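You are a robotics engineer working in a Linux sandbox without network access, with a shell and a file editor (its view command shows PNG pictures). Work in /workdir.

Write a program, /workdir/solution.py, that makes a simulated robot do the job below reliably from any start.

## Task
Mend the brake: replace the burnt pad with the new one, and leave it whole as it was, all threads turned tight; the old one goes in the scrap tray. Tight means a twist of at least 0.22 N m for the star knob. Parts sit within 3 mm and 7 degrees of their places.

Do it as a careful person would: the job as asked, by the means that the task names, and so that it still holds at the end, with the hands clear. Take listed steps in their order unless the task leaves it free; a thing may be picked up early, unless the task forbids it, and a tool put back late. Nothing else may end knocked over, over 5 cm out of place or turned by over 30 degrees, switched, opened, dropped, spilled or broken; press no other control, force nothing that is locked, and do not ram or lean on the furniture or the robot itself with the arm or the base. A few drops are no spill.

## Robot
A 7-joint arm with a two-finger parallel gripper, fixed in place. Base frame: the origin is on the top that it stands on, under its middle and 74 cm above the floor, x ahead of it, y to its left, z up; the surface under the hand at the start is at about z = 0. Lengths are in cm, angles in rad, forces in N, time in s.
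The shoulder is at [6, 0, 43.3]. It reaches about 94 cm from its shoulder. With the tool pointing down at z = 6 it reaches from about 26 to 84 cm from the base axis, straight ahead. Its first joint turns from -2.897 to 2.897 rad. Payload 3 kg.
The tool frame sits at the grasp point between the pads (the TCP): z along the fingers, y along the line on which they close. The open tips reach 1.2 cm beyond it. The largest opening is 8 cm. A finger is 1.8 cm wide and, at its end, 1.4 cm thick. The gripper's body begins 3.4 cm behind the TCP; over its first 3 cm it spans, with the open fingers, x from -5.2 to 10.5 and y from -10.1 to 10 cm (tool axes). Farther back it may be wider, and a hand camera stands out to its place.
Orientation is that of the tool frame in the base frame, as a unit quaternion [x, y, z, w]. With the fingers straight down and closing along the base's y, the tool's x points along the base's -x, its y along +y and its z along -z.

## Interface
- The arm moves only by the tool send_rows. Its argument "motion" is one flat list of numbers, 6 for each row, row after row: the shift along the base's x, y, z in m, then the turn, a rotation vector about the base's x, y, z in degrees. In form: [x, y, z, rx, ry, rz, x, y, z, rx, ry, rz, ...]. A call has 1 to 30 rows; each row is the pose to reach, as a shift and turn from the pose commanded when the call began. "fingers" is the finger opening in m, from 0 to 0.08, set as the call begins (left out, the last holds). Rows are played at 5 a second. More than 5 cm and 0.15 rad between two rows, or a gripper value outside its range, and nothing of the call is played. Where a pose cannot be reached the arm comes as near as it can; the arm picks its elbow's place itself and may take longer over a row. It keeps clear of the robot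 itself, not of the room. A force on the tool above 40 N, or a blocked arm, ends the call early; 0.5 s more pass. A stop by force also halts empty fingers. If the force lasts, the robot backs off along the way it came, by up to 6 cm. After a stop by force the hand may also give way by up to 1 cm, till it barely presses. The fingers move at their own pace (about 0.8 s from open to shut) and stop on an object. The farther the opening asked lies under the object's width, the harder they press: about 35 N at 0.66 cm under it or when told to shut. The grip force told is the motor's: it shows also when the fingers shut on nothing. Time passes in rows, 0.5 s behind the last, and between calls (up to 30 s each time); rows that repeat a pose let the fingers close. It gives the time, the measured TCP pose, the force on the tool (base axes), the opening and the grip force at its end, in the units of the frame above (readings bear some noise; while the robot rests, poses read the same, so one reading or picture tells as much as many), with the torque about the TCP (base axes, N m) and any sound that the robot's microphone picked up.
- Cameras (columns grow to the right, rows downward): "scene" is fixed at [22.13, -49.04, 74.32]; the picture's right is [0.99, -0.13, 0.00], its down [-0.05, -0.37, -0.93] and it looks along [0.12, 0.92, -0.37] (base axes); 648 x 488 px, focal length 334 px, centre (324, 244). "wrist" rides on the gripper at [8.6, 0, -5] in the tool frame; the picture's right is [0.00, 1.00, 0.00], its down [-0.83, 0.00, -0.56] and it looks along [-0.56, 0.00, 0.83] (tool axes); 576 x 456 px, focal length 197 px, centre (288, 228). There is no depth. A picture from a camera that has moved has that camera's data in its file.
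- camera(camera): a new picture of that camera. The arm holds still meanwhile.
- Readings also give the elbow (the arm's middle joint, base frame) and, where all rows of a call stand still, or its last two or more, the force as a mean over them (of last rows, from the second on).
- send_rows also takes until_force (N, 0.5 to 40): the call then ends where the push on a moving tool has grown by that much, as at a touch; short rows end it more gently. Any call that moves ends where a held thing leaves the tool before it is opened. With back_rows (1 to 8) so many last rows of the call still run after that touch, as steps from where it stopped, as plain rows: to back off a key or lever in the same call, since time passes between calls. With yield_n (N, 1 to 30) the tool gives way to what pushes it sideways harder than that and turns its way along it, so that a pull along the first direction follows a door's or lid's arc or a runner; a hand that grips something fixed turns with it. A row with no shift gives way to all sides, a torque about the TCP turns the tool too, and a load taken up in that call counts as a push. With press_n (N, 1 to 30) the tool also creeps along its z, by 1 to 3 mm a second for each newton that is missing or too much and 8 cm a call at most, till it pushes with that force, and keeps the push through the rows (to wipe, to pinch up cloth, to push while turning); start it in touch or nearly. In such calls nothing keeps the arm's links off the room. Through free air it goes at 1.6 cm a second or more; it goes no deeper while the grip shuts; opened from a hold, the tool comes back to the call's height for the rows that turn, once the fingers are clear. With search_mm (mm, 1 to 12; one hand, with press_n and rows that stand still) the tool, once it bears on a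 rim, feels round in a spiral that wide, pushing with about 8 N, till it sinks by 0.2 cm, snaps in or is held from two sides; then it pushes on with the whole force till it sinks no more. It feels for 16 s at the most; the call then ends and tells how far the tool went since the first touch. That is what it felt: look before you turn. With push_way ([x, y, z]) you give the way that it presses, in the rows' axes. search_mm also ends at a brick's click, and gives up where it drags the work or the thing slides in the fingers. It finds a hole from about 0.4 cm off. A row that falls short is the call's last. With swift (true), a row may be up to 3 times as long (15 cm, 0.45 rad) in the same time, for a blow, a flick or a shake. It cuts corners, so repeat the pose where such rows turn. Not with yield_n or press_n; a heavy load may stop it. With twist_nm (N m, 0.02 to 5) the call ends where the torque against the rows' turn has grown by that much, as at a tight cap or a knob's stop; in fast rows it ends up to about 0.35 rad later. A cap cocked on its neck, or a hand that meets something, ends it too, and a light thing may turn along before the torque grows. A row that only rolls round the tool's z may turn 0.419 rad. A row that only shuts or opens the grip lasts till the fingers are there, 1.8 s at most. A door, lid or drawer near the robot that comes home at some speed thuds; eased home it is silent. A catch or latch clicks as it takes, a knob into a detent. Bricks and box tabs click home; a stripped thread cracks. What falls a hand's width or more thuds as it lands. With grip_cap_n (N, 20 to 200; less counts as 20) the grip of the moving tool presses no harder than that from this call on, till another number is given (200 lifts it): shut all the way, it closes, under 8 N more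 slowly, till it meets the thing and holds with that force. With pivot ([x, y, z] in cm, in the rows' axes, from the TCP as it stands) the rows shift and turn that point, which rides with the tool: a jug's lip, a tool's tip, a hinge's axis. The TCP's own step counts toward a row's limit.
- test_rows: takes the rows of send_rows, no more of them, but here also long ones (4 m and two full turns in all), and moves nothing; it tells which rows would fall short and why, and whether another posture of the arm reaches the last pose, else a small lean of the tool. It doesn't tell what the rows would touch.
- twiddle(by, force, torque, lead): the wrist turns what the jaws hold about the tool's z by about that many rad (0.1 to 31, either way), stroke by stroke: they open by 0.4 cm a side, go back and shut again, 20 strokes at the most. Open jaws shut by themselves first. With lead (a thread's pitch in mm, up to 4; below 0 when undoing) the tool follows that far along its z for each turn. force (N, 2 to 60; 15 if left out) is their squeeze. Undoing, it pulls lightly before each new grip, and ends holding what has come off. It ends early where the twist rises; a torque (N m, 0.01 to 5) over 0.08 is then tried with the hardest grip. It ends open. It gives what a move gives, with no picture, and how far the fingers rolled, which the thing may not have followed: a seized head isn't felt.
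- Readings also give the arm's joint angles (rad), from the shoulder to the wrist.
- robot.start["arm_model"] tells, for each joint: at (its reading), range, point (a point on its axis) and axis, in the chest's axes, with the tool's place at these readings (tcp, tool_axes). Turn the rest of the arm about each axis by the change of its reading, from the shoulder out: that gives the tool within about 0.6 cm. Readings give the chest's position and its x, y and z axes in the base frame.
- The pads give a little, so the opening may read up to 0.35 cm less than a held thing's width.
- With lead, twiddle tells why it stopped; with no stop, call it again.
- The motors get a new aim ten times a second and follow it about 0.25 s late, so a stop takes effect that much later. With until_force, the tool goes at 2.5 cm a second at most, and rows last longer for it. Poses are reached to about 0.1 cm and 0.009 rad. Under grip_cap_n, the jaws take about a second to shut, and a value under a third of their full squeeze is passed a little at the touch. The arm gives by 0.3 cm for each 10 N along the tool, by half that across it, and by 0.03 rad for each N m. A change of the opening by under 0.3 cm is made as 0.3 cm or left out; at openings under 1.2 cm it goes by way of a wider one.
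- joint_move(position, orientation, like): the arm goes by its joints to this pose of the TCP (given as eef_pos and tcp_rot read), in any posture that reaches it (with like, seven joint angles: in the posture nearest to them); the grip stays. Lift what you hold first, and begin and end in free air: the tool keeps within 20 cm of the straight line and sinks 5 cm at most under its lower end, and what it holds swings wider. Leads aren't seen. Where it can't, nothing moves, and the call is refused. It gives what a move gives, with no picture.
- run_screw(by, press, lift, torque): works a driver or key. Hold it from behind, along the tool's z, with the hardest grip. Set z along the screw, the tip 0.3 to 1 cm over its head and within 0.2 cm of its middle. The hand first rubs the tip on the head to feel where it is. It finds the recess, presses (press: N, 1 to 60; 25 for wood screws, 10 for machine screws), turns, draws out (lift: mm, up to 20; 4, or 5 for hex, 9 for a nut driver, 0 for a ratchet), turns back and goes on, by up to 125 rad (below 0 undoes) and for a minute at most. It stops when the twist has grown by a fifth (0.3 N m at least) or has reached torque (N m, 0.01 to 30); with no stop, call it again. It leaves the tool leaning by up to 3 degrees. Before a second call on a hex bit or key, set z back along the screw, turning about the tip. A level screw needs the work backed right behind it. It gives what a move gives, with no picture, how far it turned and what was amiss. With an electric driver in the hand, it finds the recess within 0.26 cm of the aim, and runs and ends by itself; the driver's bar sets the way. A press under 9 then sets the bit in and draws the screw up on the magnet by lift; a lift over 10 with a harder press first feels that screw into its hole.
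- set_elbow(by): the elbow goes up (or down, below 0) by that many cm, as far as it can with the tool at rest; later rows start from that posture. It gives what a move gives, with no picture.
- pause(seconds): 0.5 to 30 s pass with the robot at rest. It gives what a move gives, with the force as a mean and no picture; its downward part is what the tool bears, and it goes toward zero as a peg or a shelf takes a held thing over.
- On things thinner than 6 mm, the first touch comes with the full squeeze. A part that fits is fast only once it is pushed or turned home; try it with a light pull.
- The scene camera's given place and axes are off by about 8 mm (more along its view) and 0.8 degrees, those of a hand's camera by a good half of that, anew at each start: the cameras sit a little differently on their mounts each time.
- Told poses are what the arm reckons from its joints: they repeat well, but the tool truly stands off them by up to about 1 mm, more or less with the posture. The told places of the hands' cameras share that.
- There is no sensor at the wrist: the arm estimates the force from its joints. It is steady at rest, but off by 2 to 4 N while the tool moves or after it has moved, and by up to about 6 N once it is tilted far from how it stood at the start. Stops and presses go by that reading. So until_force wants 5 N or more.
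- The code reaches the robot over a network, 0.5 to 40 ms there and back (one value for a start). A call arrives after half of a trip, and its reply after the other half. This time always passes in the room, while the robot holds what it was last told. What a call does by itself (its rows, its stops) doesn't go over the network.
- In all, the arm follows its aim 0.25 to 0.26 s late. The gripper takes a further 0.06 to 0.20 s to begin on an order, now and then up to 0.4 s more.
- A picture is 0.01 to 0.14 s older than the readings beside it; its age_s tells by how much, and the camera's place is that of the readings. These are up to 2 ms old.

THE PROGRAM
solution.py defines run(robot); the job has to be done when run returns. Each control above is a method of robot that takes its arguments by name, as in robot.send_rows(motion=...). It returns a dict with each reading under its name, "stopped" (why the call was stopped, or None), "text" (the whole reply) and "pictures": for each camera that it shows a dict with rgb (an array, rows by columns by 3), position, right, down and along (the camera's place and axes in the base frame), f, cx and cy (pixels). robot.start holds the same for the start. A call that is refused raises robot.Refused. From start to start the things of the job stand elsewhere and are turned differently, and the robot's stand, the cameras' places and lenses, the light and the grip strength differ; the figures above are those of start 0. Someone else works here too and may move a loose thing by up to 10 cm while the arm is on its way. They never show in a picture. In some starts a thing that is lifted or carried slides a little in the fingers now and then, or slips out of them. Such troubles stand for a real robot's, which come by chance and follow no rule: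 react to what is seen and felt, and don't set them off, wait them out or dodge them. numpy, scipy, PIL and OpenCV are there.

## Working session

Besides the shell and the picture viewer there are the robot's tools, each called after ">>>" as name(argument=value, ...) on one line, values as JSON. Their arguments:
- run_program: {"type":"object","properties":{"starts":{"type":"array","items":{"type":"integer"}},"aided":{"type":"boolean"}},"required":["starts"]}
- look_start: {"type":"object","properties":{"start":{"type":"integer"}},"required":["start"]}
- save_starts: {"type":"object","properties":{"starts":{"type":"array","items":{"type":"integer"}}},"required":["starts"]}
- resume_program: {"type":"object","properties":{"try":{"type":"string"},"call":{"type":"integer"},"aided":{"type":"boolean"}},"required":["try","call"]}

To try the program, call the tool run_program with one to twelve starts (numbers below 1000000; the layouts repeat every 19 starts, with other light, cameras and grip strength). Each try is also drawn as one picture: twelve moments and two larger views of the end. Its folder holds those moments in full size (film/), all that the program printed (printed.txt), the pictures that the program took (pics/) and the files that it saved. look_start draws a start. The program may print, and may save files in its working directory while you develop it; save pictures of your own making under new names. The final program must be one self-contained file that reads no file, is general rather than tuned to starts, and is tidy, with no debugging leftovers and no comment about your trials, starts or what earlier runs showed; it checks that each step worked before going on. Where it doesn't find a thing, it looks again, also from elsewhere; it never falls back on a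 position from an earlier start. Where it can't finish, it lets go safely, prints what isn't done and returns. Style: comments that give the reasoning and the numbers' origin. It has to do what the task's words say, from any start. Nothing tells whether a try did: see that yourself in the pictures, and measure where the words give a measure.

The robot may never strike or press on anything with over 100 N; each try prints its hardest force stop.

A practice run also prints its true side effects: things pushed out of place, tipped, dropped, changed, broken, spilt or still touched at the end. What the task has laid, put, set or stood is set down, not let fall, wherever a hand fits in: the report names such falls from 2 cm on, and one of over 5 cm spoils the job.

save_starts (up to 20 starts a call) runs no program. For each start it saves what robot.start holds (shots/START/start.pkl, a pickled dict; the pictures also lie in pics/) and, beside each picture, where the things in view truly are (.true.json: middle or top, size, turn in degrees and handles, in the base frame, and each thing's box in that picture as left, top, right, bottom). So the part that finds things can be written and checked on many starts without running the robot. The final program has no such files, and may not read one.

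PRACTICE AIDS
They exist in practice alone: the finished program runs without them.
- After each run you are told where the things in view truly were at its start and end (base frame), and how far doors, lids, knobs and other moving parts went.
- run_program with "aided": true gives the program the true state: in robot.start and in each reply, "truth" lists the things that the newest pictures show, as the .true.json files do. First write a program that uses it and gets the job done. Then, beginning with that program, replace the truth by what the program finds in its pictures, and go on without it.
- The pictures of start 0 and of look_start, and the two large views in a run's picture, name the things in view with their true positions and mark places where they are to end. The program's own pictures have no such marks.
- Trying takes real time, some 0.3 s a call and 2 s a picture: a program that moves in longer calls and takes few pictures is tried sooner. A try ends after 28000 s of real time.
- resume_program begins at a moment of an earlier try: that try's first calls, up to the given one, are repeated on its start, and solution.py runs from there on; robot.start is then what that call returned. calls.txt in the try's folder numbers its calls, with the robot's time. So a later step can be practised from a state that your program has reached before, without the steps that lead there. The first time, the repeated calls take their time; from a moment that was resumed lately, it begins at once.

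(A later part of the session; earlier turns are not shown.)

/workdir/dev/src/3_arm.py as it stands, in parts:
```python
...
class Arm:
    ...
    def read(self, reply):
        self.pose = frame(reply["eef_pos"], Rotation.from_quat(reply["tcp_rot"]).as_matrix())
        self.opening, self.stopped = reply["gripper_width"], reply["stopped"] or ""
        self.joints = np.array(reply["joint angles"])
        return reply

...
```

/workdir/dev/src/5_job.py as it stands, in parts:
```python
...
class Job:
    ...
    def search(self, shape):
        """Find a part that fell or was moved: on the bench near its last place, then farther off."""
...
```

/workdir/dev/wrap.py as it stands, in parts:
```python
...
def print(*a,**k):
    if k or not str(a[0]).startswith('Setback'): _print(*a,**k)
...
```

```bash
cd /workdir; grep -n -v -e 'NOTE stops so far' runs/046_start54/log.txt | awk 'NR>=150' | cut -c1-200 | head -190
```

```text
150:   #171 send_rows t468 [46.66, 39.94, 1.92] F [1.9, 1.7, 4.0] w 5.65 26.5  stopped in row 7: the force on the tool changed by as much as was aske 
151:   lower -0.03
152:   #172 send_rows t469 [46.67, 39.94, 1.91] F [2.1, 0.4, 3.8] w 7.15 0.0   
153:   #174 pic
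154:   confirm burnt pad [46.98 39.73  0.4 ] y90.2 t0.0 s0.79 TRUE [47.0, 39.7, 0.5] y-93.0 t0
155:scrap
156:pick burnt pad
157:   choose [47.12 39.62  1.56] tw96 yaw140 p20 cost 0.00 (best 0.00) via z7
158:   #176 send_rows t477 [46.66, 39.9, 6.9] F [2.7, 0.2, 2.4] w 7.75 0.0   
159:   #179 pic
160:   confirm burnt pad [46.92 39.68  0.4 ] y90.2 t0.0 s0.83 TRUE [47.0, 39.7, 0.5] y-93.0 t0
161:   #181 send_rows t482 [47.06, 39.55, 2.12] F [2.0, 0.0, 3.4] w 7.75 0.0   
162:   #182 send_rows t484 [47.05, 39.59, 1.49] F [2.3, 1.2, 2.8] w 7.75 0.0   
163:   lower -0.07
164:   #183 pic
165:   confirm burnt pad [46.94 39.71  0.4 ] y90.2 t0.0 s0.69 TRUE [47.0, 39.7, 0.5] y-93.0 t0
166:   #184 send_rows t486 [47.05, 39.6, 1.49] F [2.5, 1.0, 2.9] w 5.67 28.2   [ 0.85  0.9  -0.07  1.92 -0.8   0.42 -0.88]
167:   choose [20.85 28.08  1.8 ] tw-51 yaw11 p20 cost 2.41 (best 2.41) via z11
168:   #190 pic
169:   refit_hold burnt pad [21.13 28.26  9.64] y-39.4 t2.5 in-tool [-0.8   0.09  1.39] lp 17.6 s0.77 TRUE [20.9, 28.1, 9.7] y137.0 t0
170:   #192 send_rows t502 [20.59, 28.1, 2.48] F [1.6, 0.6, 1.4] w 5.67 28.2   
171:   #193 send_rows t505 [20.6, 28.1, 1.91] F [1.2, 1.1, 1.9] w 5.67 27.7  stopped in row 8: the force on the tool changed by as much as was aske 
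172:   lower -0.10
173:   #194 send_rows t506 [20.58, 28.1, 1.9] F [1.2, 1.8, 0.8] w 6.28 0.1   
174:   #196 pic
175:   confirm burnt pad [20.87 28.26  0.7 ] y-39.4 t0.0 s0.57 TRUE [20.7, 28.1, 0.9] y137.0 t0
176:pick new pad
177:   #197 set_elbow t509 [20.57, 28.11, 6.88] F [2.1, 0.3, -3.0] w 6.28 0.1   [0.79 0.48 0.25 2.69 0.56 0.26 0.27]
178:   choose [18.94 68.54  1.59] tw91 yaw170 p48 cost 2.07 (best 2.07) via z15
179:   #199 send_rows t510 [20.57, 28.11, 6.88] F [1.9, 0.3, -3.2] w 7.78 0.1   
180:   #204 pic
181:   confirm new pad [19.21 68.45  0.45] y-0.9 t0.0 s0.81 TRUE [19.2, 68.4, 0.5] y-7.0 t0
182:   #206 send_rows t525 [18.9, 68.46, 2.14] F [-0.7, 0.3, 4.4] w 7.78 0.1   
183:   #207 send_rows t526 [18.96, 68.52, 1.59] F [1.3, 1.9, 4.2] w 7.78 0.0   
184:   lower -0.00
185:   #208 pic
186:   confirm new pad [19.25 68.43  0.45] y-5.6 t0.0 s0.82 TRUE [19.2, 68.4, 0.5] y-7.0 t0
187:   #209 send_rows t528 [18.93, 68.52, 1.56] F [1.2, 0.3, 2.1] w 5.7 28.4   [ 1.45  1.33  0.18  1.1  -1.13  1.21 -0.75]
188:thread
189:   #211 test row 12, 13, 14, 15, 16 (row 12: the arm is stretched; short by 0.3 cm and 0.052 rad; another posture of the arm reaches the last pose)
190:   #212 test row 9, 10, 11, 12, 13, 14, 15 (row 9: the arm is stretched; short by 1.2 cm and 0.157 rad; another posture of the arm reaches the last pose)
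191:   choose [15.24 55.12  4.59] tw91 yaw171 p48 cost 2.63 (best 0.92) via z22
192:   #216 pic
193:   refit_plate [15.47 55.1   0.  ] y90.4 t0.0 s0.95
194:   refit_hold new pad [ 4.55 56.78 14.29] y-4.0 t1.5 in-tool [-1.3   0.12  1.47] lp 49.8 s0.77 TRUE [4.6, 56.8, 14.7] y-6.0 t1
195:   #218 send_rows t541 [15.16, 55.25, 15.47] F [1.4, 0.5, 3.8] w 5.67 28.2   
196:   #219 send_rows t542 [15.27, 55.26, 15.0] F [2.1, 0.6, 3.4] w 5.67 27.3   
197:   #220 send_rows t545 [15.3, 55.2, 14.08] F [0.7, -0.2, 4.0] w 5.67 27.7   
198:   #221 send_rows t550 [15.2, 55.21, 6.36] F [0.4, 1.3, 3.5] w 5.67 28.2   
199:   #222 send_rows t553 [15.22, 55.21, 5.17] F [1.5, 0.9, 3.5] w 5.67 27.6  stopped in row 14: the force on the tool changed by as much as was ask 
200:   lower 0.12
201:   #223 send_rows t554 [15.23, 55.21, 5.17] F [2.1, 1.6, 3.1] w 7.17 0.1   
202:   #226 pic
203:pick hub
204:   #227 set_elbow t558 [15.26, 55.2, 15.98] F [0.9, 0.6, 1.8] w 7.17 0.0   [ 1.36  0.63  0.26  2.01 -1.2   1.11 -0.57]
205:   choose [ 5.09 41.95  2.57] tw19 yaw110 p48 cost 0.27 (best 0.27) via z16
206:   #229 send_rows t560 [15.27, 55.19, 15.98] F [1.9, 2.0, 3.1] w 7.78 0.0   
207:   #232 pic
208:   confirm hub [ 5.19 41.71  1.7 ] y60.2 t0.0 s0.76 TRUE [5.2, 41.6, 1.7] y-119.0 t0
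209:   #234 send_rows t568 [5.1, 41.98, 3.12] F [1.6, 1.6, 4.7] w 7.78 0.1   
210:   #235 send_rows t570 [5.12, 41.97, 2.51] F [3.2, 0.3, 3.0] w 7.78 0.1   
211:   lower -0.06
212:   #236 pic
213:   confirm hub [ 5.2  41.69  1.7 ] y60.2 t0.0 s0.69 TRUE [5.2, 41.6, 1.7] y-119.0 t0
214:   #237 send_rows t572 [5.12, 41.97, 2.52] F [3.4, 1.0, 3.3] w 3.77 27.9   [ 1.37  0.94  0.29  1.87 -0.46  1.24  0.09]
215:thread
216:   #239 set_elbow t576 [5.1, 41.98, 7.53] F [3.4, 0.5, -2.7] w 3.77 27.9   [ 1.51  0.79  0.15  1.95 -0.31  1.25 -0.03]
217:   choose [15.25 55.29  6.44] tw60 yaw140 p48 cost 0.31 (best 0.31) via z19
218:   #244 pic
219:   refit_plate [15.48 55.14  0.  ] y90.6 t0.0 s0.84
220:   refit_hold hub [ 7.01 62.21 15.77] y90.5 t0.4 in-tool [-1.78  0.12  2.05] lp 47.6 s0.70 TRUE [7.1, 62.1, 16.0] y-89.0 t0
221:   #246 send_rows t589 [15.31, 55.48, 16.13] F [0.5, 1.2, -0.6] w 3.77 27.9   
222:   #247 send_rows t590 [15.25, 55.41, 15.77] F [2.0, -0.4, 1.6] w 3.77 28.2   
223:   #248 send_rows t593 [15.3, 55.42, 14.65] F [1.7, -1.9, 0.0] w 3.77 28.4   
224:   #249 send_rows t595 [15.31, 55.4, 12.99] F [0.8, 0.5, 1.0] w 3.77 28.4  stopped in row 7: the force on the tool changed by as much as was aske 
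225:   lower 6.37
226:   #250 send_rows t602 [15.19, 55.26, 6.39] F [3.2, 0.0, 1.7] w 3.77 28.1  stopped in row 2: it sank and bears again, or is held from two sides;  
227:   #251 send_rows t603 [15.2, 55.26, 6.39] F [2.2, 0.0, 4.3] w 5.28 0.0   
228:   #254 pic
229:pick thrust ring
230:   choose [38.68 33.4   1.59] tw95 yaw140 p48 cost 0.00 (best 0.00) via z16
231:   #256 send_rows t608 [15.23, 55.26, 15.95] F [2.9, 1.5, 1.2] w 5.28 0.0   
232:   #260 pic
233:   confirm thrust ring [38.91 33.16  0.45] y89.5 t0.0 s0.90 TRUE [38.9, 33.2, 0.5] y-87.0 t0
234:   #262 send_rows t617 [38.68, 33.36, 2.13] F [0.9, 0.3, 6.3] w 5.28 0.1   
235:   #263 send_rows t618 [38.68, 33.39, 1.63] F [2.4, -1.0, 3.4] w 5.28 0.1   
236:   lower 0.04
237:   #264 pic
238:   confirm thrust ring [38.95 33.16  0.45] y89.5 t0.0 s0.88 TRUE [38.9, 33.2, 0.5] y-87.0 t0
239:   #265 send_rows t621 [38.69, 33.39, 1.62] F [2.5, -0.9, 3.5] w 3.1 27.2   [ 1.17  0.86 -0.16  2.11 -1.17  0.77 -0.28]
240:thread
241:   choose [15.23 55.35  8.93] tw60 yaw140 p48 cost 0.55 (best 0.55) via z18
242:   #271 pic
243:   refit_plate [15.51 55.18  0.  ] y90.1 t0.0 s0.88
244:   refit_hold thrust ring [ 7.04 62.21 14.16] y89.5 t0.3 in-tool [-1.35  0.13  1.64] lp 48.6 s0.91 TRUE [7.0, 62.2, 14.4] y-86.0 t2
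245:   #273 send_rows t636 [15.37, 55.47, 15.52] F [1.0, 0.6, 3.3] w 3.08 26.9   
246:   #274 send_rows t638 [15.27, 55.5, 15.07] F [1.6, 0.8, 4.0] w 3.08 26.8   
247:   #275 send_rows t640 [15.35, 55.45, 14.5] F [1.5, 0.0, 3.9] w 3.08 26.9  stopped in row 9: the force on the tool changed by as much as was aske 
248:   #276 send_rows t647 [15.24, 55.26, 9.12] F [2.3, 1.7, 4.3] w 3.08 27.3  stopped in row 2: it sank and bears again, or is held from two sides;  
249:   #277 send_rows t648 [15.24, 55.27, 9.12] F [2.3, 1.6, 3.8] w 4.58 0.0   
250:   #280 pic
251:pick spring
252:   choose [34.87 43.31  2.07] tw84 yaw140 p48 cost 0.02 (best 0.02) via z16
253:   #282 send_rows t653 [15.23, 55.22, 16.02] F [1.6, 0.5, 2.2] w 4.28 0.1   
254:   #285 pic
255:   confirm spring [35.1  43.15  1.6 ] y90.1 t0.0 s1.00 TRUE [35.1, 43.1, 1.6] y-135.0 t0
256:   #287 send_rows t661 [34.84, 43.29, 2.58] F [2.0, 0.1, 4.9] w 4.28 0.0   
257:   #288 send_rows t662 [34.88, 43.39, 2.05] F [1.5, -0.6, 4.6] w 4.28 0.1   
258:   lower -0.02
259:   #289 pic
260:   confirm spring [35.12 43.09  1.6 ] y90.1 t0.0 s0.85 TRUE [35.1, 43.1, 1.6] y-135.0 t0
261:   #290 send_rows t664 [34.89, 43.39, 2.06] F [2.0, -0.4, 5.1] w 2.33 27.6   [ 1.25  0.94 -0.06  1.87 -0.96  0.95 -0.41]
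262:thread
263:   choose [15.27 55.38 10.26] tw60 yaw140 p48 cost 0.44 (best 0.44) via z18
264:   #296 pic
265:   refit_plate [15.51 55.16  0.  ] y90.4 t0.0 s0.90
266:   refit_hold spring [ 7.07 62.23 15.65] y90.1 t0.5 in-tool [-1.43  0.12  1.72] lp 48.4 s0.95 TRUE [7.1, 62.2, 15.8] y-135.0 t0
267:   #298 send_rows t678 [15.38, 55.45, 15.64] F [1.2, 0.1, 3.5] w 2.33 28.2   
268:   #299 send_rows t680 [15.36, 55.43, 15.18] F [1.9, 0.4, 3.5] w 2.33 28.0   
269:   #300 send_rows t682 [15.34, 55.4, 14.26] F [1.1, 0.9, 3.1] w 2.33 28.0   
270:   #301 send_rows t684 [15.26, 55.44, 12.57] F [0.0, -0.5, 3.4] w 2.33 28.3  stopped in row 7: the force on the tool changed by as much as was aske 
271:   lower 2.15
272:   #302 send_rows t688 [15.22, 55.31, 10.26] F [1.5, 0.2, 3.4] w 2.33 27.9  stopped in row 2: it sank and bears again, or is held from two sides;  
273:   #303 send_rows t690 [15.22, 55.31, 10.25] F [1.6, 0.2, 2.5] w 3.83 0.0   
274:   #306 pic
275:pick star knob
276:   choose [ 1.4  54.11  2.  ] tw30 yaw125 p0 cost 0.15 (best 0.15) via z16
277:   #308 send_rows t694 [15.25, 55.28, 15.98] F [1.7, 0.3, 0.3] w 6.83 0.2   
278:   #311 pic
279:   confirm star knob [ 1.38 54.08  1.25] y126.0 t0.0 s0.98 TRUE [1.4, 54.1, 1.3] y-114.0 t0
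280:   #313 send_rows t702 [1.31, 54.08, 2.49] F [2.8, 1.9, 2.8] w 6.83 0.1   
281:   #314 send_rows t704 [1.44, 54.08, 2.04] F [2.4, 0.8, 3.1] w 6.83 0.0   
282:   lower 0.04
283:   #315 pic
284:   confirm star knob [ 1.43 54.1   1.25] y122.6 t0.0 s0.57 TRUE [1.4, 54.1, 1.3] y-114.0 t0
285:   #316 send_rows t706 [1.44, 54.1, 2.04] F [-0.5, 0.2, 3.6] w 4.72 28.5   [ 1.41  0.86  0.18  2.06 -0.51  0.27 -0.19]
286:   #317 send_rows t707 [1.42, 54.08, 6.59] F [0.2, 0.0, 0.8] w 2.17 0.2  stopped in row 5: the held thing left the tool; the commanded pose is  
287:TROUBLE stopped in row 5: the held thing left the tool; the commanded pose is now the measured one (last support 0.57)
288:recover
289:   #318 pause t709 [1.42, 54.08, 6.59] F [1.1, 1.1, 0.6] w 0.0 20.5   
290:   #319 send_rows t711 [1.42, 54.08, 6.59] F [1.0, 1.0, 0.7] w 7.97 0.0   
291:retrieve star knob
292:search star knob
293:   #321 send_rows t715 [1.43, 54.09, 16.0] F [0.2, 1.0, 0.1] w 7.97 0.1   
294:   #322 set_elbow t716 [1.41, 54.1, 16.01] F [0.7, 1.5, 0.1] w 7.97 0.0   [ 1.55  0.47  0.09  2.23 -0.1   0.44 -0.47]
295:   choose [-2.85 54.87 31.08] tw71 yaw170 p34 cost 0.00 (best 0.00) via z31
296:   #326 pic
297:inspect star knob
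298:   choose [ 0.5  57.59 11.08] tw-1 yaw95 p34 cost 1.31 (best 1.31) via z31
299:   #331 pic
300:   choose [ 7.59 58.26 11.1 ] tw7 yaw95 p34 cost 0.00 (best 0.00) via z11
301:   #335 pic
302:   inspect [ 1.4  54.22  1.25] y6.3 t0.0 TRUE [1.4, 54.1, 1.3] y-114.0 t0
303:pick star knob
304:   choose [ 1.4  54.22  2.  ] tw31 yaw126 p0 cost 0.15 (best 0.15) via z11
305:   #337 send_rows t733 [7.45, 58.16, 11.11] F [1.9, -0.4, 1.5] w 6.78 0.0   
306:   #340 pic
307:   confirm star knob [ 1.36 54.15  1.25] y6.3 t0.0 s0.96 TRUE [1.4, 54.1, 1.3] y-114.0 t0
308:   #342 send_rows t740 [1.32, 54.2, 2.54] F [1.0, 0.4, 2.2] w 6.78 0.0   
309:   #343 send_rows t742 [1.39, 54.16, 1.98] F [0.8, 0.1, 2.6] w 6.78 0.1   
310:   lower -0.02
311:   #344 pic
312:   confirm star knob [ 1.4  54.15  1.25] y2.8 t0.0 s0.60 TRUE [1.4, 54.1, 1.3] y-114.0 t0
313:   #345 send_rows t744 [1.38, 54.14, 1.96] F [1.1, 0.2, 2.4] w 4.72 27.7   [ 1.54  0.84  0.08  2.07 -0.24  0.24 -0.38]
314:thread
315:   choose [15.52 55.14 14.26] tw45 yaw125 p0 cost 0.00 (best 0.00) via z16
316:   #349 NOTE heard: thud
317:   #349 send_rows t749 [2.11, 57.93, 16.15] F [0.5, 0.2, 2.8] w 0.03 0.0  stopped in row 9: the held thing left the tool; the commanded pose is  
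318:TROUBLE stopped in row 9: the held thing left the tool; the commanded pose is now the measured one (last support 0.60)
319:recover
320:   #350 pause t751 [2.1, 57.88, 16.12] F [0.9, 1.4, 2.7] w 0.0 21.3   
321:   #351 send_rows t752 [2.09, 57.94, 16.14] F [2.8, -1.4, 1.5] w 8.0 0.1   
322:retrieve star knob
323:search star knob
324:   #353 send_rows t754 [2.1, 57.94, 16.14] F [2.8, -1.3, 1.5] w 8.0 0.0   
325:   choose [-2.17 58.73 31.08] tw71 yaw169 p34 cost 0.00 (best 0.00) via z31
326:   #357 pic
327:inspect star knob
328:   choose [-8.44 57.68 11.08] tw-70 yaw34 p34 cost 3.00 (best 3.00) via z31
329:   #362 pic
330:   choose [-4.49 51.87 11.1 ] tw-67 yaw34 p34 cost 0.00 (best 0.00) via z21
331:   #366 pic
332:   inspect [-11.98  55.33   1.25] y7.5 t0.0 TRUE [-12.1, 55.2, 1.3] y-112.0 t0
333:pick star knob
334:   choose [-11.7   55.36   2.27] tw-100 yaw7 p48 cost 3.34 (best 3.34) via z21
335:   #368 send_rows t776 [-4.56, 51.86, 11.1] F [2.0, 0.5, 1.9] w 6.8 0.0   
336:   #371 pic
337:   confirm star knob [-12.    55.34   1.25] y7.7 t0.0 s0.87 TRUE [-12.1, 55.2, 1.3] y-112.0 t0
338:   #373 send_rows t784 [-11.78, 55.41, 2.75] F [2.0, 1.2, -1.4] w 6.8 0.2   
339:   #374 send_rows t786 [-11.76, 55.38, 2.29] F [-0.7, 0.1, 0.7] w 6.8 0.1   
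```

```bash
cd /workdir; grep -n -v -e 'NOTE stops so far' runs/046_start54/log.txt | awk 'NR>=340' | cut -c1-200 | head -60; ls runs/046_start54 runs/046_start54/film
```

```text
340:   lower 0.02
341:   #375 pic
342:   confirm star knob [-11.98  55.3    1.25] y7.8 t0.0 s0.85 TRUE [-12.1, 55.2, 1.3] y-112.0 t0
343:   #376 send_rows t788 [-11.74, 55.31, 2.31] F [2.4, 1.4, 0.2] w 4.7 28.1   [1.52 0.98 0.2  1.8  1.07 0.78 0.56]
344:park
345:   choose [ 3.22 43.72  2.31] tw-86 yaw8 p48 cost 1.29 (best 1.29) via z7
346:   #380 send_rows t792 [-10.58, 54.75, 8.37] F [1.0, -0.1, -0.8] w 0.0 0.2  stopped in row 3: the held thing left the tool; the commanded pose is  
347:TROUBLE stopped in row 3: the held thing left the tool; the commanded pose is now the measured one (last support 0.85)
348:recover
349:   #381 NOTE heard: thud
350:   #381 pause t794 [-10.59, 54.75, 8.34] F [0.8, -0.2, -0.8] w 0.0 20.9   
351:   #382 send_rows t796 [-10.59, 54.75, 8.34] F [0.7, -0.3, -0.7] w 8.0 0.0   
352:retrieve star knob
353:search star knob
354:   #384 send_rows t800 [-10.55, 54.76, 16.03] F [2.4, -0.1, 0.1] w 8.0 0.1   
355:   choose [-15.19  54.55  31.08] tw71 yaw-178 p34 cost 0.54 (best 0.54) via z35
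356:   #390 pic
357:   #391 set_elbow t813 [-15.22, 54.49, 31.06] F [1.5, 2.5, 3.0] w 8.0 0.2   [ 1.69  0.45  0.46  1.82 -0.72  1.34 -0.71]
358:   choose [-28.4   49.4   31.08] tw71 yaw-164 p34 cost 1.87 (best 1.87) via z35
359:   #395 pic
360:   #396 set_elbow t818 [-28.41, 49.39, 31.09] F [0.8, 2.1, 3.3] w 8.0 0.1   [ 1.88  0.51  0.53  1.75 -0.76  1.39 -0.7 ]
361:   choose [-1.72 59.7  31.08] tw71 yaw168 p34 cost 0.00 (best 0.00) via z35
362:   #400 pic
363:   #401 set_elbow t824 [-1.66, 59.69, 31.13] F [0.3, 1.2, 2.3] w 8.0 0.2   [ 1.56  0.47  0.33  1.76 -0.68  1.34 -0.76]
364:   choose [-11.07  41.17  31.08] tw70 yaw-178 p34 cost 0.19 (best 0.19) via z33
365:   #405 pic
366:   #406 set_elbow t830 [-11.12, 41.19, 31.05] F [0.8, 1.4, 3.0] w 8.0 0.0   [ 0.96  0.15  1.21  2.33 -0.67  1.22 -0.61]
367:   choose [-17.17  61.01  31.08] tw71 yaw-178 p34 cost 1.57 (best 1.57) via z35
368:   #410 pic
369:   #411 set_elbow t836 [-17.17, 60.98, 31.06] F [-1.4, 1.3, 2.0] w 8.0 0.1   [ 1.66  0.68  0.56  1.5  -0.83  1.49 -0.74]
370:   choose [-41.43  44.42  31.08] tw71 yaw-152 p34 cost 1.87 (best 1.87) via z35
371:   #415 pic
372:   #416 set_elbow t842 [-41.41, 44.45, 31.09] F [1.2, 0.1, 2.6] w 8.0 0.1   [ 1.83  0.87  1.01  1.49 -1.13  1.68 -0.63]
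373:   choose [11.95 64.71 31.08] tw71 yaw156 p34 cost 0.00 (best 0.00) via z35
374:   #421 pic
375:   #422 set_elbow t854 [11.97, 64.75, 31.09] F [2.1, 0.7, 0.7] w 8.0 0.0   [ 1.43  0.61  0.25  1.53 -0.67  1.4  -0.82]
376:   choose [-8.24 33.46 31.08] tw54 yaw167 p34 cost 0.34 (best 0.34) via z31
377:   #427 pic
378:   #428 set_elbow t862 [-8.27, 33.46, 31.12] F [2.1, 1.7, 3.5] w 8.0 0.0   [ 0.37  0.43  1.82  2.48 -0.73  1.43 -0.23]
379:   choose [-17.17  61.01  31.08] tw71 yaw-178 p34 cost 1.57 (best 1.57) via z35
380:   #432 pic
381:TROUBLE the star knob was not found (last support 0.31)
382:recover
383:   #433 pause t869 [-17.1, 60.99, 31.07] F [1.7, -0.3, 4.2] w 8.0 0.0   
384:   #434 send_rows t870 [-17.1, 60.99, 31.07] F [1.8, -0.4, 4.1] w 8.0 0.1   
385:retrieve star knob
386:search star knob
387:   #436 send_rows t873 [-17.1, 60.98, 31.07] F [1.0, 0.4, 3.0] w 8.0 0.0   
388:   #437 set_elbow t874 [-17.12, 60.99, 31.09] F [0.0, -0.2, 2.7] w 8.0 0.0   [ 1.75  0.64  0.43  1.51 -0.76  1.44 -0.78]
389:   choose [-15.19  54.55  31.08] tw71 yaw-178 p34 cost 1.24 (best 1.24) via z35
390:   #441 pic
391:   #442 set_elbow t878 [-15.19, 54.54, 31.04] F [-0.1, 0.5, 2.6] w 8.0 0.1   [ 2.11  0.41 -0.02  1.84 -0.55  1.25 -0.82]
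392:   choose [-27.25  47.47  31.08] tw101 yaw-134 p34 cost 2.40 (best 2.40) via z35
393:   #446 pic
394:   #447 set_elbow t885 [-27.25, 47.5, 31.1] F [-0.3, 1.4, 3.5] w 8.0 0.1   [ 1.67  0.34  0.69  2.07 -0.97  1.06 -0.99]
395:   choose [-1.59 57.46 31.08] tw101 yaw-162 p34 cost 0.52 (best 0.52) via z35
396:   #451 pic
397:   #452 set_elbow t892 [-1.59, 57.44, 31.08] F [1.0, 1.5, 2.9] w 8.0 0.1   [ 1.7   0.27  0.15  2.09 -0.82  0.95 -1.08]
398:   choose [-10.56  43.36  31.08] tw41 yaw152 p34 cost 0.68 (best 0.68) via z33
399:   #456 pic
runs/046_start54:
calls.txt
film
film.png
fits.pkl
log.txt
pics
printed.txt
solution.py

runs/046_start54/film:
00_0s.png
01_27s.png
02_50s.png
03_249s.png
04_292s.png
05_360s.png
06_424s.png
07_526s.png
08_617s.png
09_765s.png
10_902s.png
11_1104s.png
```

```bash
cd /workdir; cat > dev/slips.py <<'E'
import re,glob,numpy as np
for f in sorted(glob.glob('runs/*/log.txt')):
    L=open(f).read().split('\n')
    for i,l in enumerate(L):
        if 'send_rows' in l and 'held thing left' in l:
            p=np.array(eval(re.search(r'\[[^\]]*\]',l).group(0)))
            name=None;q=None;prev=''
            for m in L[:i][::-1]:
                if m and not m.startswith(' '): prev=m;break
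            for m in L[i:i+70]:
                if m.startswith(('search','retrieve')) and not name: name=m
                if m.startswith('   inspect') and 'TRUE' in m:
                    q=m.split('TRUE')[1];break
                if m.startswith(('slide_off','unscrew')): q='spindle';break
            d=''
            if q and q!='spindle':
                t=np.array(eval(re.search(r'\[[^\]]*\]',q).group(0))); d='%.1f'%np.hypot(*(t-p)[:2])
            print(f.split('/')[1],prev[:12],'|',name,p,'->',q,'d',d)
E
python3 dev/slips.py
```

```text
021_start7 park | search spring [48.46 -7.23  8.08] ->  [48.5, -7.5, 1.6] y-153.0 t0 d 0.3
021_start7 thread | search new pad [49.89 44.96 15.84] ->  [49.8, 44.9, 0.5] y153.0 t0 d 0.1
021_start7 thread | search spring [46.13 35.64 16.32] ->  [46.2, 35.6, 1.6] y-161.0 t0 d 0.1
021_start7 park | search spring [50.58  2.85 32.08] ->  [50.4, -1.0, 1.1] y175.0 t90 d 3.9
021_start7 thread | search spring [51.74 -7.21 30.77] ->  [56.8, -6.8, 1.1] y91.0 t90 d 5.1
021_start7 park | search spring [56.3  -7.03 20.83] ->  [66.7, -7.8, 1.1] y71.0 t90 d 10.4
021_start7 park | None [50.7  39.2  34.22] -> None d 
023_start14 slide_off th | search thrust ring [55.18 15.7  12.62] -> None d 
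026_start1 thread | retrieve star knob [ 6.38 47.08 15.64] ->  [6.4, 46.9, 1.7] y117.0 t40 d 0.2
026_start7 park | retrieve thrust ring [45.2   2.42 15.55] ->  [45.3, 1.7, 0.5] y-133.0 t0 d 0.7
028_start1 thread | retrieve spring [31.66 42.97 16.36] ->  [32.8, 41.8, 1.6] y-67.0 t0 d 1.6
028_start1 thread | retrieve spring [15.27 55.2  20.2 ] ->  [15.5, 54.8, 1.6] y87.0 t0 d 0.5
028_start17 park | retrieve star knob [40.58 39.86 17.43] ->  [49.5, 35.6, 1.3] y126.0 t180 d 9.9
028_start17 slide_off th | retrieve thrust ring [39.24 24.73 15.42] -> spindle d 
028_start17 park | retrieve burnt pad [47.28 -6.12 17.5 ] ->  [47.4, -5.7, 0.5] y-130.0 t0 d 0.4
028_start17 pick thrust  | retrieve thrust ring [56.22 24.77  6.55] ->  [56.1, 24.4, 0.5] y-167.0 t0 d 0.4
028_start17 pick star kn | retrieve star knob [49.33 35.53  6.61] ->  [49.3, 36.3, 1.3] y127.0 t180 d 0.8
028_start4 park | retrieve thrust ring [39.9  43.31  7.64] ->  [40.1, 43.1, 0.5] y-89.0 t0 d 0.3
028_start4 pick thrust  | retrieve thrust ring [39.84 43.32  5.8 ] ->  [40.1, 43.0, 0.5] y-90.0 t0 d 0.4
034_start19 thread | retrieve thrust ring [40.44 35.7  14.92] ->  [41.0, 35.9, 0.5] y-82.0 t0 d 0.6
034_start22 thread | retrieve star knob [-3.41 51.85 15.31] ->  [-3.3, 52.2, 1.7] y-102.0 t40 d 0.4
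034_start22 thread | retrieve star knob [-3.29 51.84 15.62] ->  [-3.2, 51.8, 1.3] y163.0 t0 d 0.1
034_start25 thread | retrieve hub [ -3.01 -40.06  16.01] ->  [-3.5, -39.3, 1.7] y137.0 t0 d 0.9
037_start20 thread | retrieve hub [46.73 22.3  16.5 ] ->  [47.0, 22.1, 1.7] y-94.0 t0 d 0.3
037_start22 pick burnt p | retrieve burnt pad [ 0.4  67.   16.41] ->  [0.3, 67.4, 0.5] y8.0 t0 d 0.4
037_start22 pick thrust  | retrieve thrust ring [39.81 38.26  6.61] ->  [40.1, 37.9, 0.5] y-90.0 t0 d 0.5
037_start22 pick star kn | retrieve star knob [-3.31 51.85  6.66] ->  [-3.0, 52.1, 1.3] y-110.0 t0 d 0.4
037_start24 slide_off hu | retrieve hub [20.26 50.29 12.32] -> spindle d 
037_start24 thread | retrieve thrust ring [43.37 28.83 15.81] ->  [43.8, 28.1, 0.5] y-91.0 t0 d 0.8
038_start40 park | retrieve star knob [ 9.83 42.72 17.71] ->  [8.3, 39.7, 2.4] y-43.0 t90 d 3.4
038_start41 thread | retrieve star knob [-3.47 52.09 14.96] ->  [-3.2, 52.5, 1.3] y-111.0 t0 d 0.5
038_start41 thread | retrieve star knob [ 1.6  60.94 16.1 ] ->  [-0.1, 61.8, 1.3] y-111.0 t0 d 1.9
038_start46 pick spring | retrieve spring [ 9.99 41.48  6.87] ->  [10.4, 41.3, 1.6] y-67.0 t0 d 0.4
038_start47 park | retrieve burnt pad [12.87 30.96 17.41] ->  [14.2, 33.0, 0.5] y-106.0 t0 d 2.4
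040_start40 park | retrieve burnt pad [50.36 32.13  8.18] ->  [50.8, 31.9, 0.5] y-80.0 t0 d 0.5
040_start49 park | retrieve thrust ring [ 18.8  -33.34   7.71] ->  [19.2, -33.4, 0.5] y180.0 t0 d 0.4
040_start50 park | retrieve spring [20.33 33.34 16.01] ->  [18.5, 33.9, 1.6] y-91.0 t0 d 1.9
040_start52 park | retrieve thrust ring [37.95  2.78 17.49] ->  [36.7, 3.0, 0.5] y-21.0 t0 d 1.3
040_start52 park | retrieve hub [56.26 29.42  8.99] ->  [55.8, 29.6, 1.7] y-56.0 t0 d 0.5
040_start52 park | retrieve burnt pad [43.24  1.84 17.56] ->  [44.9, 3.7, 0.5] y-12.0 t0 d 2.5
040_start53 park | retrieve burnt pad [27.32 41.54 17.55] ->  [27.7, 41.3, 0.5] y-87.0 t0 d 0.4
040_start57 thread | retrieve new pad [28.08 62.79 21.23] ->  [28.3, 62.7, 0.5] y170.0 t0 d 0.2
046_start1003 slide_off th | retrieve thrust ring [10.22 55.12 15.65] -> spindle d 
046_start1003 park | retrieve hub [34.62 30.15  8.54] ->  [34.8, 29.8, 1.7] y-90.0 t0 d 0.4
046_start1003 thread | retrieve hub [34.43 30.07 16.83] ->  [34.8, 29.8, 1.7] y-88.0 t0 d 0.5
046_start1003 thread | retrieve spring [11.79 59.43 16.37] ->  [29.3, 56.0, 1.1] y-127.0 t90 d 17.8
046_start1025 unscrew | retrieve star knob [15.57 54.95 17.69] -> spindle d 
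046_start1025 pick burnt p | retrieve burnt pad [30.25 46.89 10.81] ->  [29.9, 47.3, 0.5] y-97.0 t0 d 0.5
046_start1025 slide_off hu | retrieve hub [15.02 55.24 16.66] -> spindle d 
046_start1042 thread | retrieve star knob [30.54 47.68 15.59] ->  [32.2, 48.7, 1.3] y-118.0 t0 d 1.9
046_start1049 thread | retrieve thrust ring [23.   61.81 17.89] ->  [28.9, 60.8, 0.5] y-89.0 t180 d 6.0
046_start54 park | retrieve spring [15.61 54.52 17.97] -> spindle d 
046_start54 pick star kn | retrieve star knob [ 1.42 54.08  6.59] ->  [1.4, 54.1, 1.3] y-114.0 t0 d 0.0
046_start54 thread | retrieve star knob [ 2.11 57.93 16.15] ->  [-12.1, 55.2, 1.3] y-112.0 t0 d 14.5
046_start54 park | retrieve star knob [-10.58  54.75   8.37] ->  [-9.1, 66.9, -72.7] y-5.0 t180 d 12.2
```

```bash
cd /workdir; grep -n -B12 -A14 -e 'arm fell short' -e 'landed on something' runs/046_start1025/log.txt | cut -c1-200
```

```text
243-   choose [15.22 55.34  6.48] tw50 yaw130 p48 cost 0.10 (best 0.10) via z17
244-   #276 pic
245-   refit_plate [15.28 55.02  0.  ] y90.3 t0.0 s0.80
246-   refit_hold hub [ 8.16 63.35 15.86] y90.2 t0.1 in-tool [-1.6   0.16  2.  ] lp 48.0 s0.81 TRUE [8.4, 63.3, 15.9] y-91.0 t1
247-   #278 send_rows t633 [15.15, 55.4, 15.88] F [-0.4, 0.6, -5.0] w 3.77 38.0   
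248-   #279 send_rows t634 [15.09, 55.45, 15.58] F [0.1, 1.6, -2.4] w 3.77 38.2   
249-   #280 send_rows t637 [15.15, 55.42, 14.52] F [0.4, 1.3, -2.8] w 3.77 38.2   
250-   #281 send_rows t641 [15.13, 55.41, 7.69] F [-2.3, -1.3, -2.8] w 3.77 38.1   
251-   #282 send_rows t643 [15.12, 55.4, 7.26] F [-2.6, 0.2, -1.2] w 3.77 37.6  stopped in row 6: the force on the tool changed by as much as was aske 
252-   lower 0.83
253-   #283 send_rows t660 [15.04, 55.4, 6.46] F [16.3, -6.7, 7.1] w 3.76 38.0   
254-   #284 send_rows t662 [15.05, 55.34, 6.47] F [-0.8, 2.5, 2.6] w 5.26 0.1   
255:TROUBLE the arm fell short of its goal (last support 0.81)
256-recover
257-   #286 pause t666 [14.16, 55.75, 11.23] F [-0.5, 1.8, 0.6] w 5.26 0.0   
258-   #287 send_rows t668 [14.15, 55.75, 11.22] F [-0.5, 1.8, 0.6] w 6.26 0.0   
259-slide_off hub
260-   choose [15.1  55.24  6.47] tw50 yaw130 p48 cost 0.70 (best 0.70) via z16
261-   #290 send_rows t671 [14.22, 55.72, 16.02] F [-1.4, 1.5, 1.1] w 7.96 0.0   
262-   #293 pic
263-   refit_plate [15.24 55.04  0.  ] y90.1 t0.0 s1.00
264-   #294 send_rows t674 [15.05, 55.22, 16.0] F [-3.0, 0.9, 2.0] w 5.96 0.2   
265-   #296 send_rows t680 [15.07, 55.3, 6.91] F [-1.8, -0.2, 0.1] w 5.96 0.1   
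266-   #297 send_rows t681 [15.02, 55.27, 6.55] F [-0.6, 2.7, 0.9] w 5.96 0.0   
267-   lower 0.08
268-   #298 send_rows t683 [15.05, 55.3, 6.55] F [0.5, 5.5, -0.2] w 3.77 37.8   [ 1.49  1.03  0.1   1.48 -0.6   1.39 -0.36]
269-   #299 send_rows t685 [15.07, 55.31, 7.21] F [3.0, 5.5, -5.4] w 3.77 38.0   
--
284-   #313 send_rows t707 [15.05, 55.29, 6.55] F [-1.3, -0.4, 0.8] w 6.0 0.0   
285-   lower 0.08
286-   #314 send_rows t709 [15.07, 55.3, 6.55] F [-0.9, -0.6, 1.6] w 3.77 38.6   [ 1.48  1.03  0.11  1.47 -0.6   1.4  -0.35]
287-   #315 send_rows t711 [15.1, 55.28, 7.22] F [-0.1, 4.5, -2.5] w 3.77 37.8   
288-   #316 send_rows t714 [15.09, 55.31, 12.35] F [-0.4, 0.3, -1.5] w 3.74 37.8   
289-   #317 send_rows t718 [15.08, 55.24, 16.55] F [-2.4, 1.8, -2.1] w 3.74 37.7   
290-park
291-   choose [ 4.85 41.85  2.66] tw9 yaw100 p48 cost 2.06 (best 2.06) via z19
292-   #322 pic
293-   refit_hold hub [ 4.7  41.54  6.93] y60.4 t1.7 in-tool [-2.26  0.14  2.55] lp 49.4 s0.60 TRUE [4.9, 41.5, 6.2] y-141.0 t0
294-   #323 send_rows t730 [4.87, 41.7, 4.18] F [-1.6, -1.2, -4.5] w 3.74 37.5  stopped in row 13: the force on the tool changed by as much as was ask 
295-   lower 0.71
296:TROUBLE the hub landed on something (last support 0.60)
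297-recover
298-   #324 pause t732 [4.87, 41.71, 4.2] F [-1.7, -1.1, -4.6] w 3.74 37.3   
299-park
300-   choose [37.52 28.49  3.38] tw58 yaw100 p49 cost 2.57 (best 2.57) via z16
301-   #330 pic
302-   refit_hold hub [37.41 28.08  6.99] y60.4 t1.3 in-tool [-2.67  0.15  2.95] lp 48.1 s0.74 TRUE [37.6, 28.0, 6.9] y-141.0 t2
303-   #331 send_rows t745 [37.54, 28.37, 4.61] F [-2.8, 1.6, -2.1] w 3.74 37.0   
304-   #332 send_rows t747 [37.58, 28.46, 4.2] F [-0.5, 2.0, -3.8] w 3.74 37.6  stopped in row 6: the force on the tool changed by as much as was aske 
305-   lower 0.18
306-   #333 send_rows t748 [37.58, 28.45, 4.2] F [-1.1, 1.3, -0.4] w 5.24 0.0   
307-   #335 pic
308-   confirm hub [37.47 28.1   1.7 ] y60.2 t0.0 s0.88 TRUE [37.7, 28.0, 1.7] y-141.0 t0
309-pick hub
310-   choose [37.28 28.32  2.57] tw88 yaw130 p48 cost 0.13 (best 0.13) via z9
```

```bash
cd /workdir; sed -n 281,288p runs/046_start1025/calls.txt | cut -c1-600; sed -n 228,243p runs/046_start1025/log.txt | cut -c1-200;  sed -n 268,284p runs/046_start1025/log.txt | cut -c1-200
```

```text
281 641.2 s send_rows
282 642.8 s send_rows
283 660.5 s send_rows
284 662.5 s send_rows
285 664.2 s send_rows
286 666.2 s pause
287 667.6 s send_rows
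288 669.3 s send_rows
   #255 send_rows t598 [15.04, 54.85, 4.59] F [-0.5, 3.2, 2.1] w 7.14 0.1   
   #258 pic
pick hub
   choose [ 2.7  39.45  2.57] tw6 yaw100 p48 cost 0.22 (best 0.22) via z16
   #260 send_rows t603 [14.99, 54.83, 16.03] F [-0.8, 2.2, 1.7] w 7.84 0.1   
   #264 pic
   confirm hub [ 2.8  39.15  1.7 ] y60.1 t0.0 s0.89 TRUE [3.0, 39.1, 1.7] y-121.0 t0
   #266 send_rows t613 [2.74, 39.35, 3.06] F [0.5, 3.1, 0.4] w 7.84 0.0   
   #267 send_rows t615 [2.72, 39.49, 2.56] F [-0.9, 1.9, 3.0] w 7.84 0.0   
   lower -0.01
   #268 pic
   confirm hub [ 2.76 39.19  1.7 ] y60.1 t0.0 s0.76 TRUE [3.0, 39.1, 1.7] y-121.0 t0
   #269 send_rows t617 [2.73, 39.5, 2.56] F [-0.2, 1.6, 3.7] w 3.77 38.1   [ 1.39  0.92  0.27  1.94 -0.31  1.19  0.16]
thread
   #271 set_elbow t620 [2.78, 39.47, 7.6] F [-2.2, -0.2, -3.7] w 3.77 37.9   [ 1.52  0.76  0.14  2.02 -0.16  1.22  0.04]
   choose [15.22 55.34  6.48] tw50 yaw130 p48 cost 0.10 (best 0.10) via z17
   #298 send_rows t683 [15.05, 55.3, 6.55] F [0.5, 5.5, -0.2] w 3.77 37.8   [ 1.49  1.03  0.1   1.48 -0.6   1.39 -0.36]
   #299 send_rows t685 [15.07, 55.31, 7.21] F [3.0, 5.5, -5.4] w 3.77 38.0   
   #300 send_rows t688 [15.07, 55.29, 12.28] F [3.5, 9.2, -5.3] w 3.77 38.3   
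   #301 send_rows t691 [15.02, 55.24, 16.66] F [-3.2, 2.0, -2.0] w 0.0 29.4  stopped in row 12: the held thing left the tool; the commanded pose is 
TROUBLE stopped in row 12: the held thing left the tool; the commanded pose is now the measured one (last support 1.00)
recover
   #302 pause t693 [15.02, 55.24, 16.65] F [-3.3, 2.0, -1.9] w 0.0 30.1   
   #303 send_rows t695 [15.02, 55.24, 16.64] F [-3.3, 2.0, -1.9] w 8.0 0.0   
retrieve hub
slide_off hub
   choose [15.05 55.26  6.47] tw50 yaw130 p48 cost 0.70 (best 0.70) via z17
   #306 send_rows t697 [15.02, 55.24, 16.64] F [-3.3, 2.0, -1.9] w 8.0 0.0   
   #309 pic
   refit_plate [15.25 55.06 -0.  ] y90.1 t0.0 s0.99
   #310 send_rows t700 [15.01, 55.27, 16.03] F [0.0, 1.7, -2.4] w 6.0 0.0   
   #312 send_rows t706 [15.02, 55.34, 6.93] F [-0.5, 1.6, 0.7] w 6.0 0.1   
   #313 send_rows t707 [15.05, 55.29, 6.55] F [-1.3, -0.4, 0.8] w 6.0 0.0   
```

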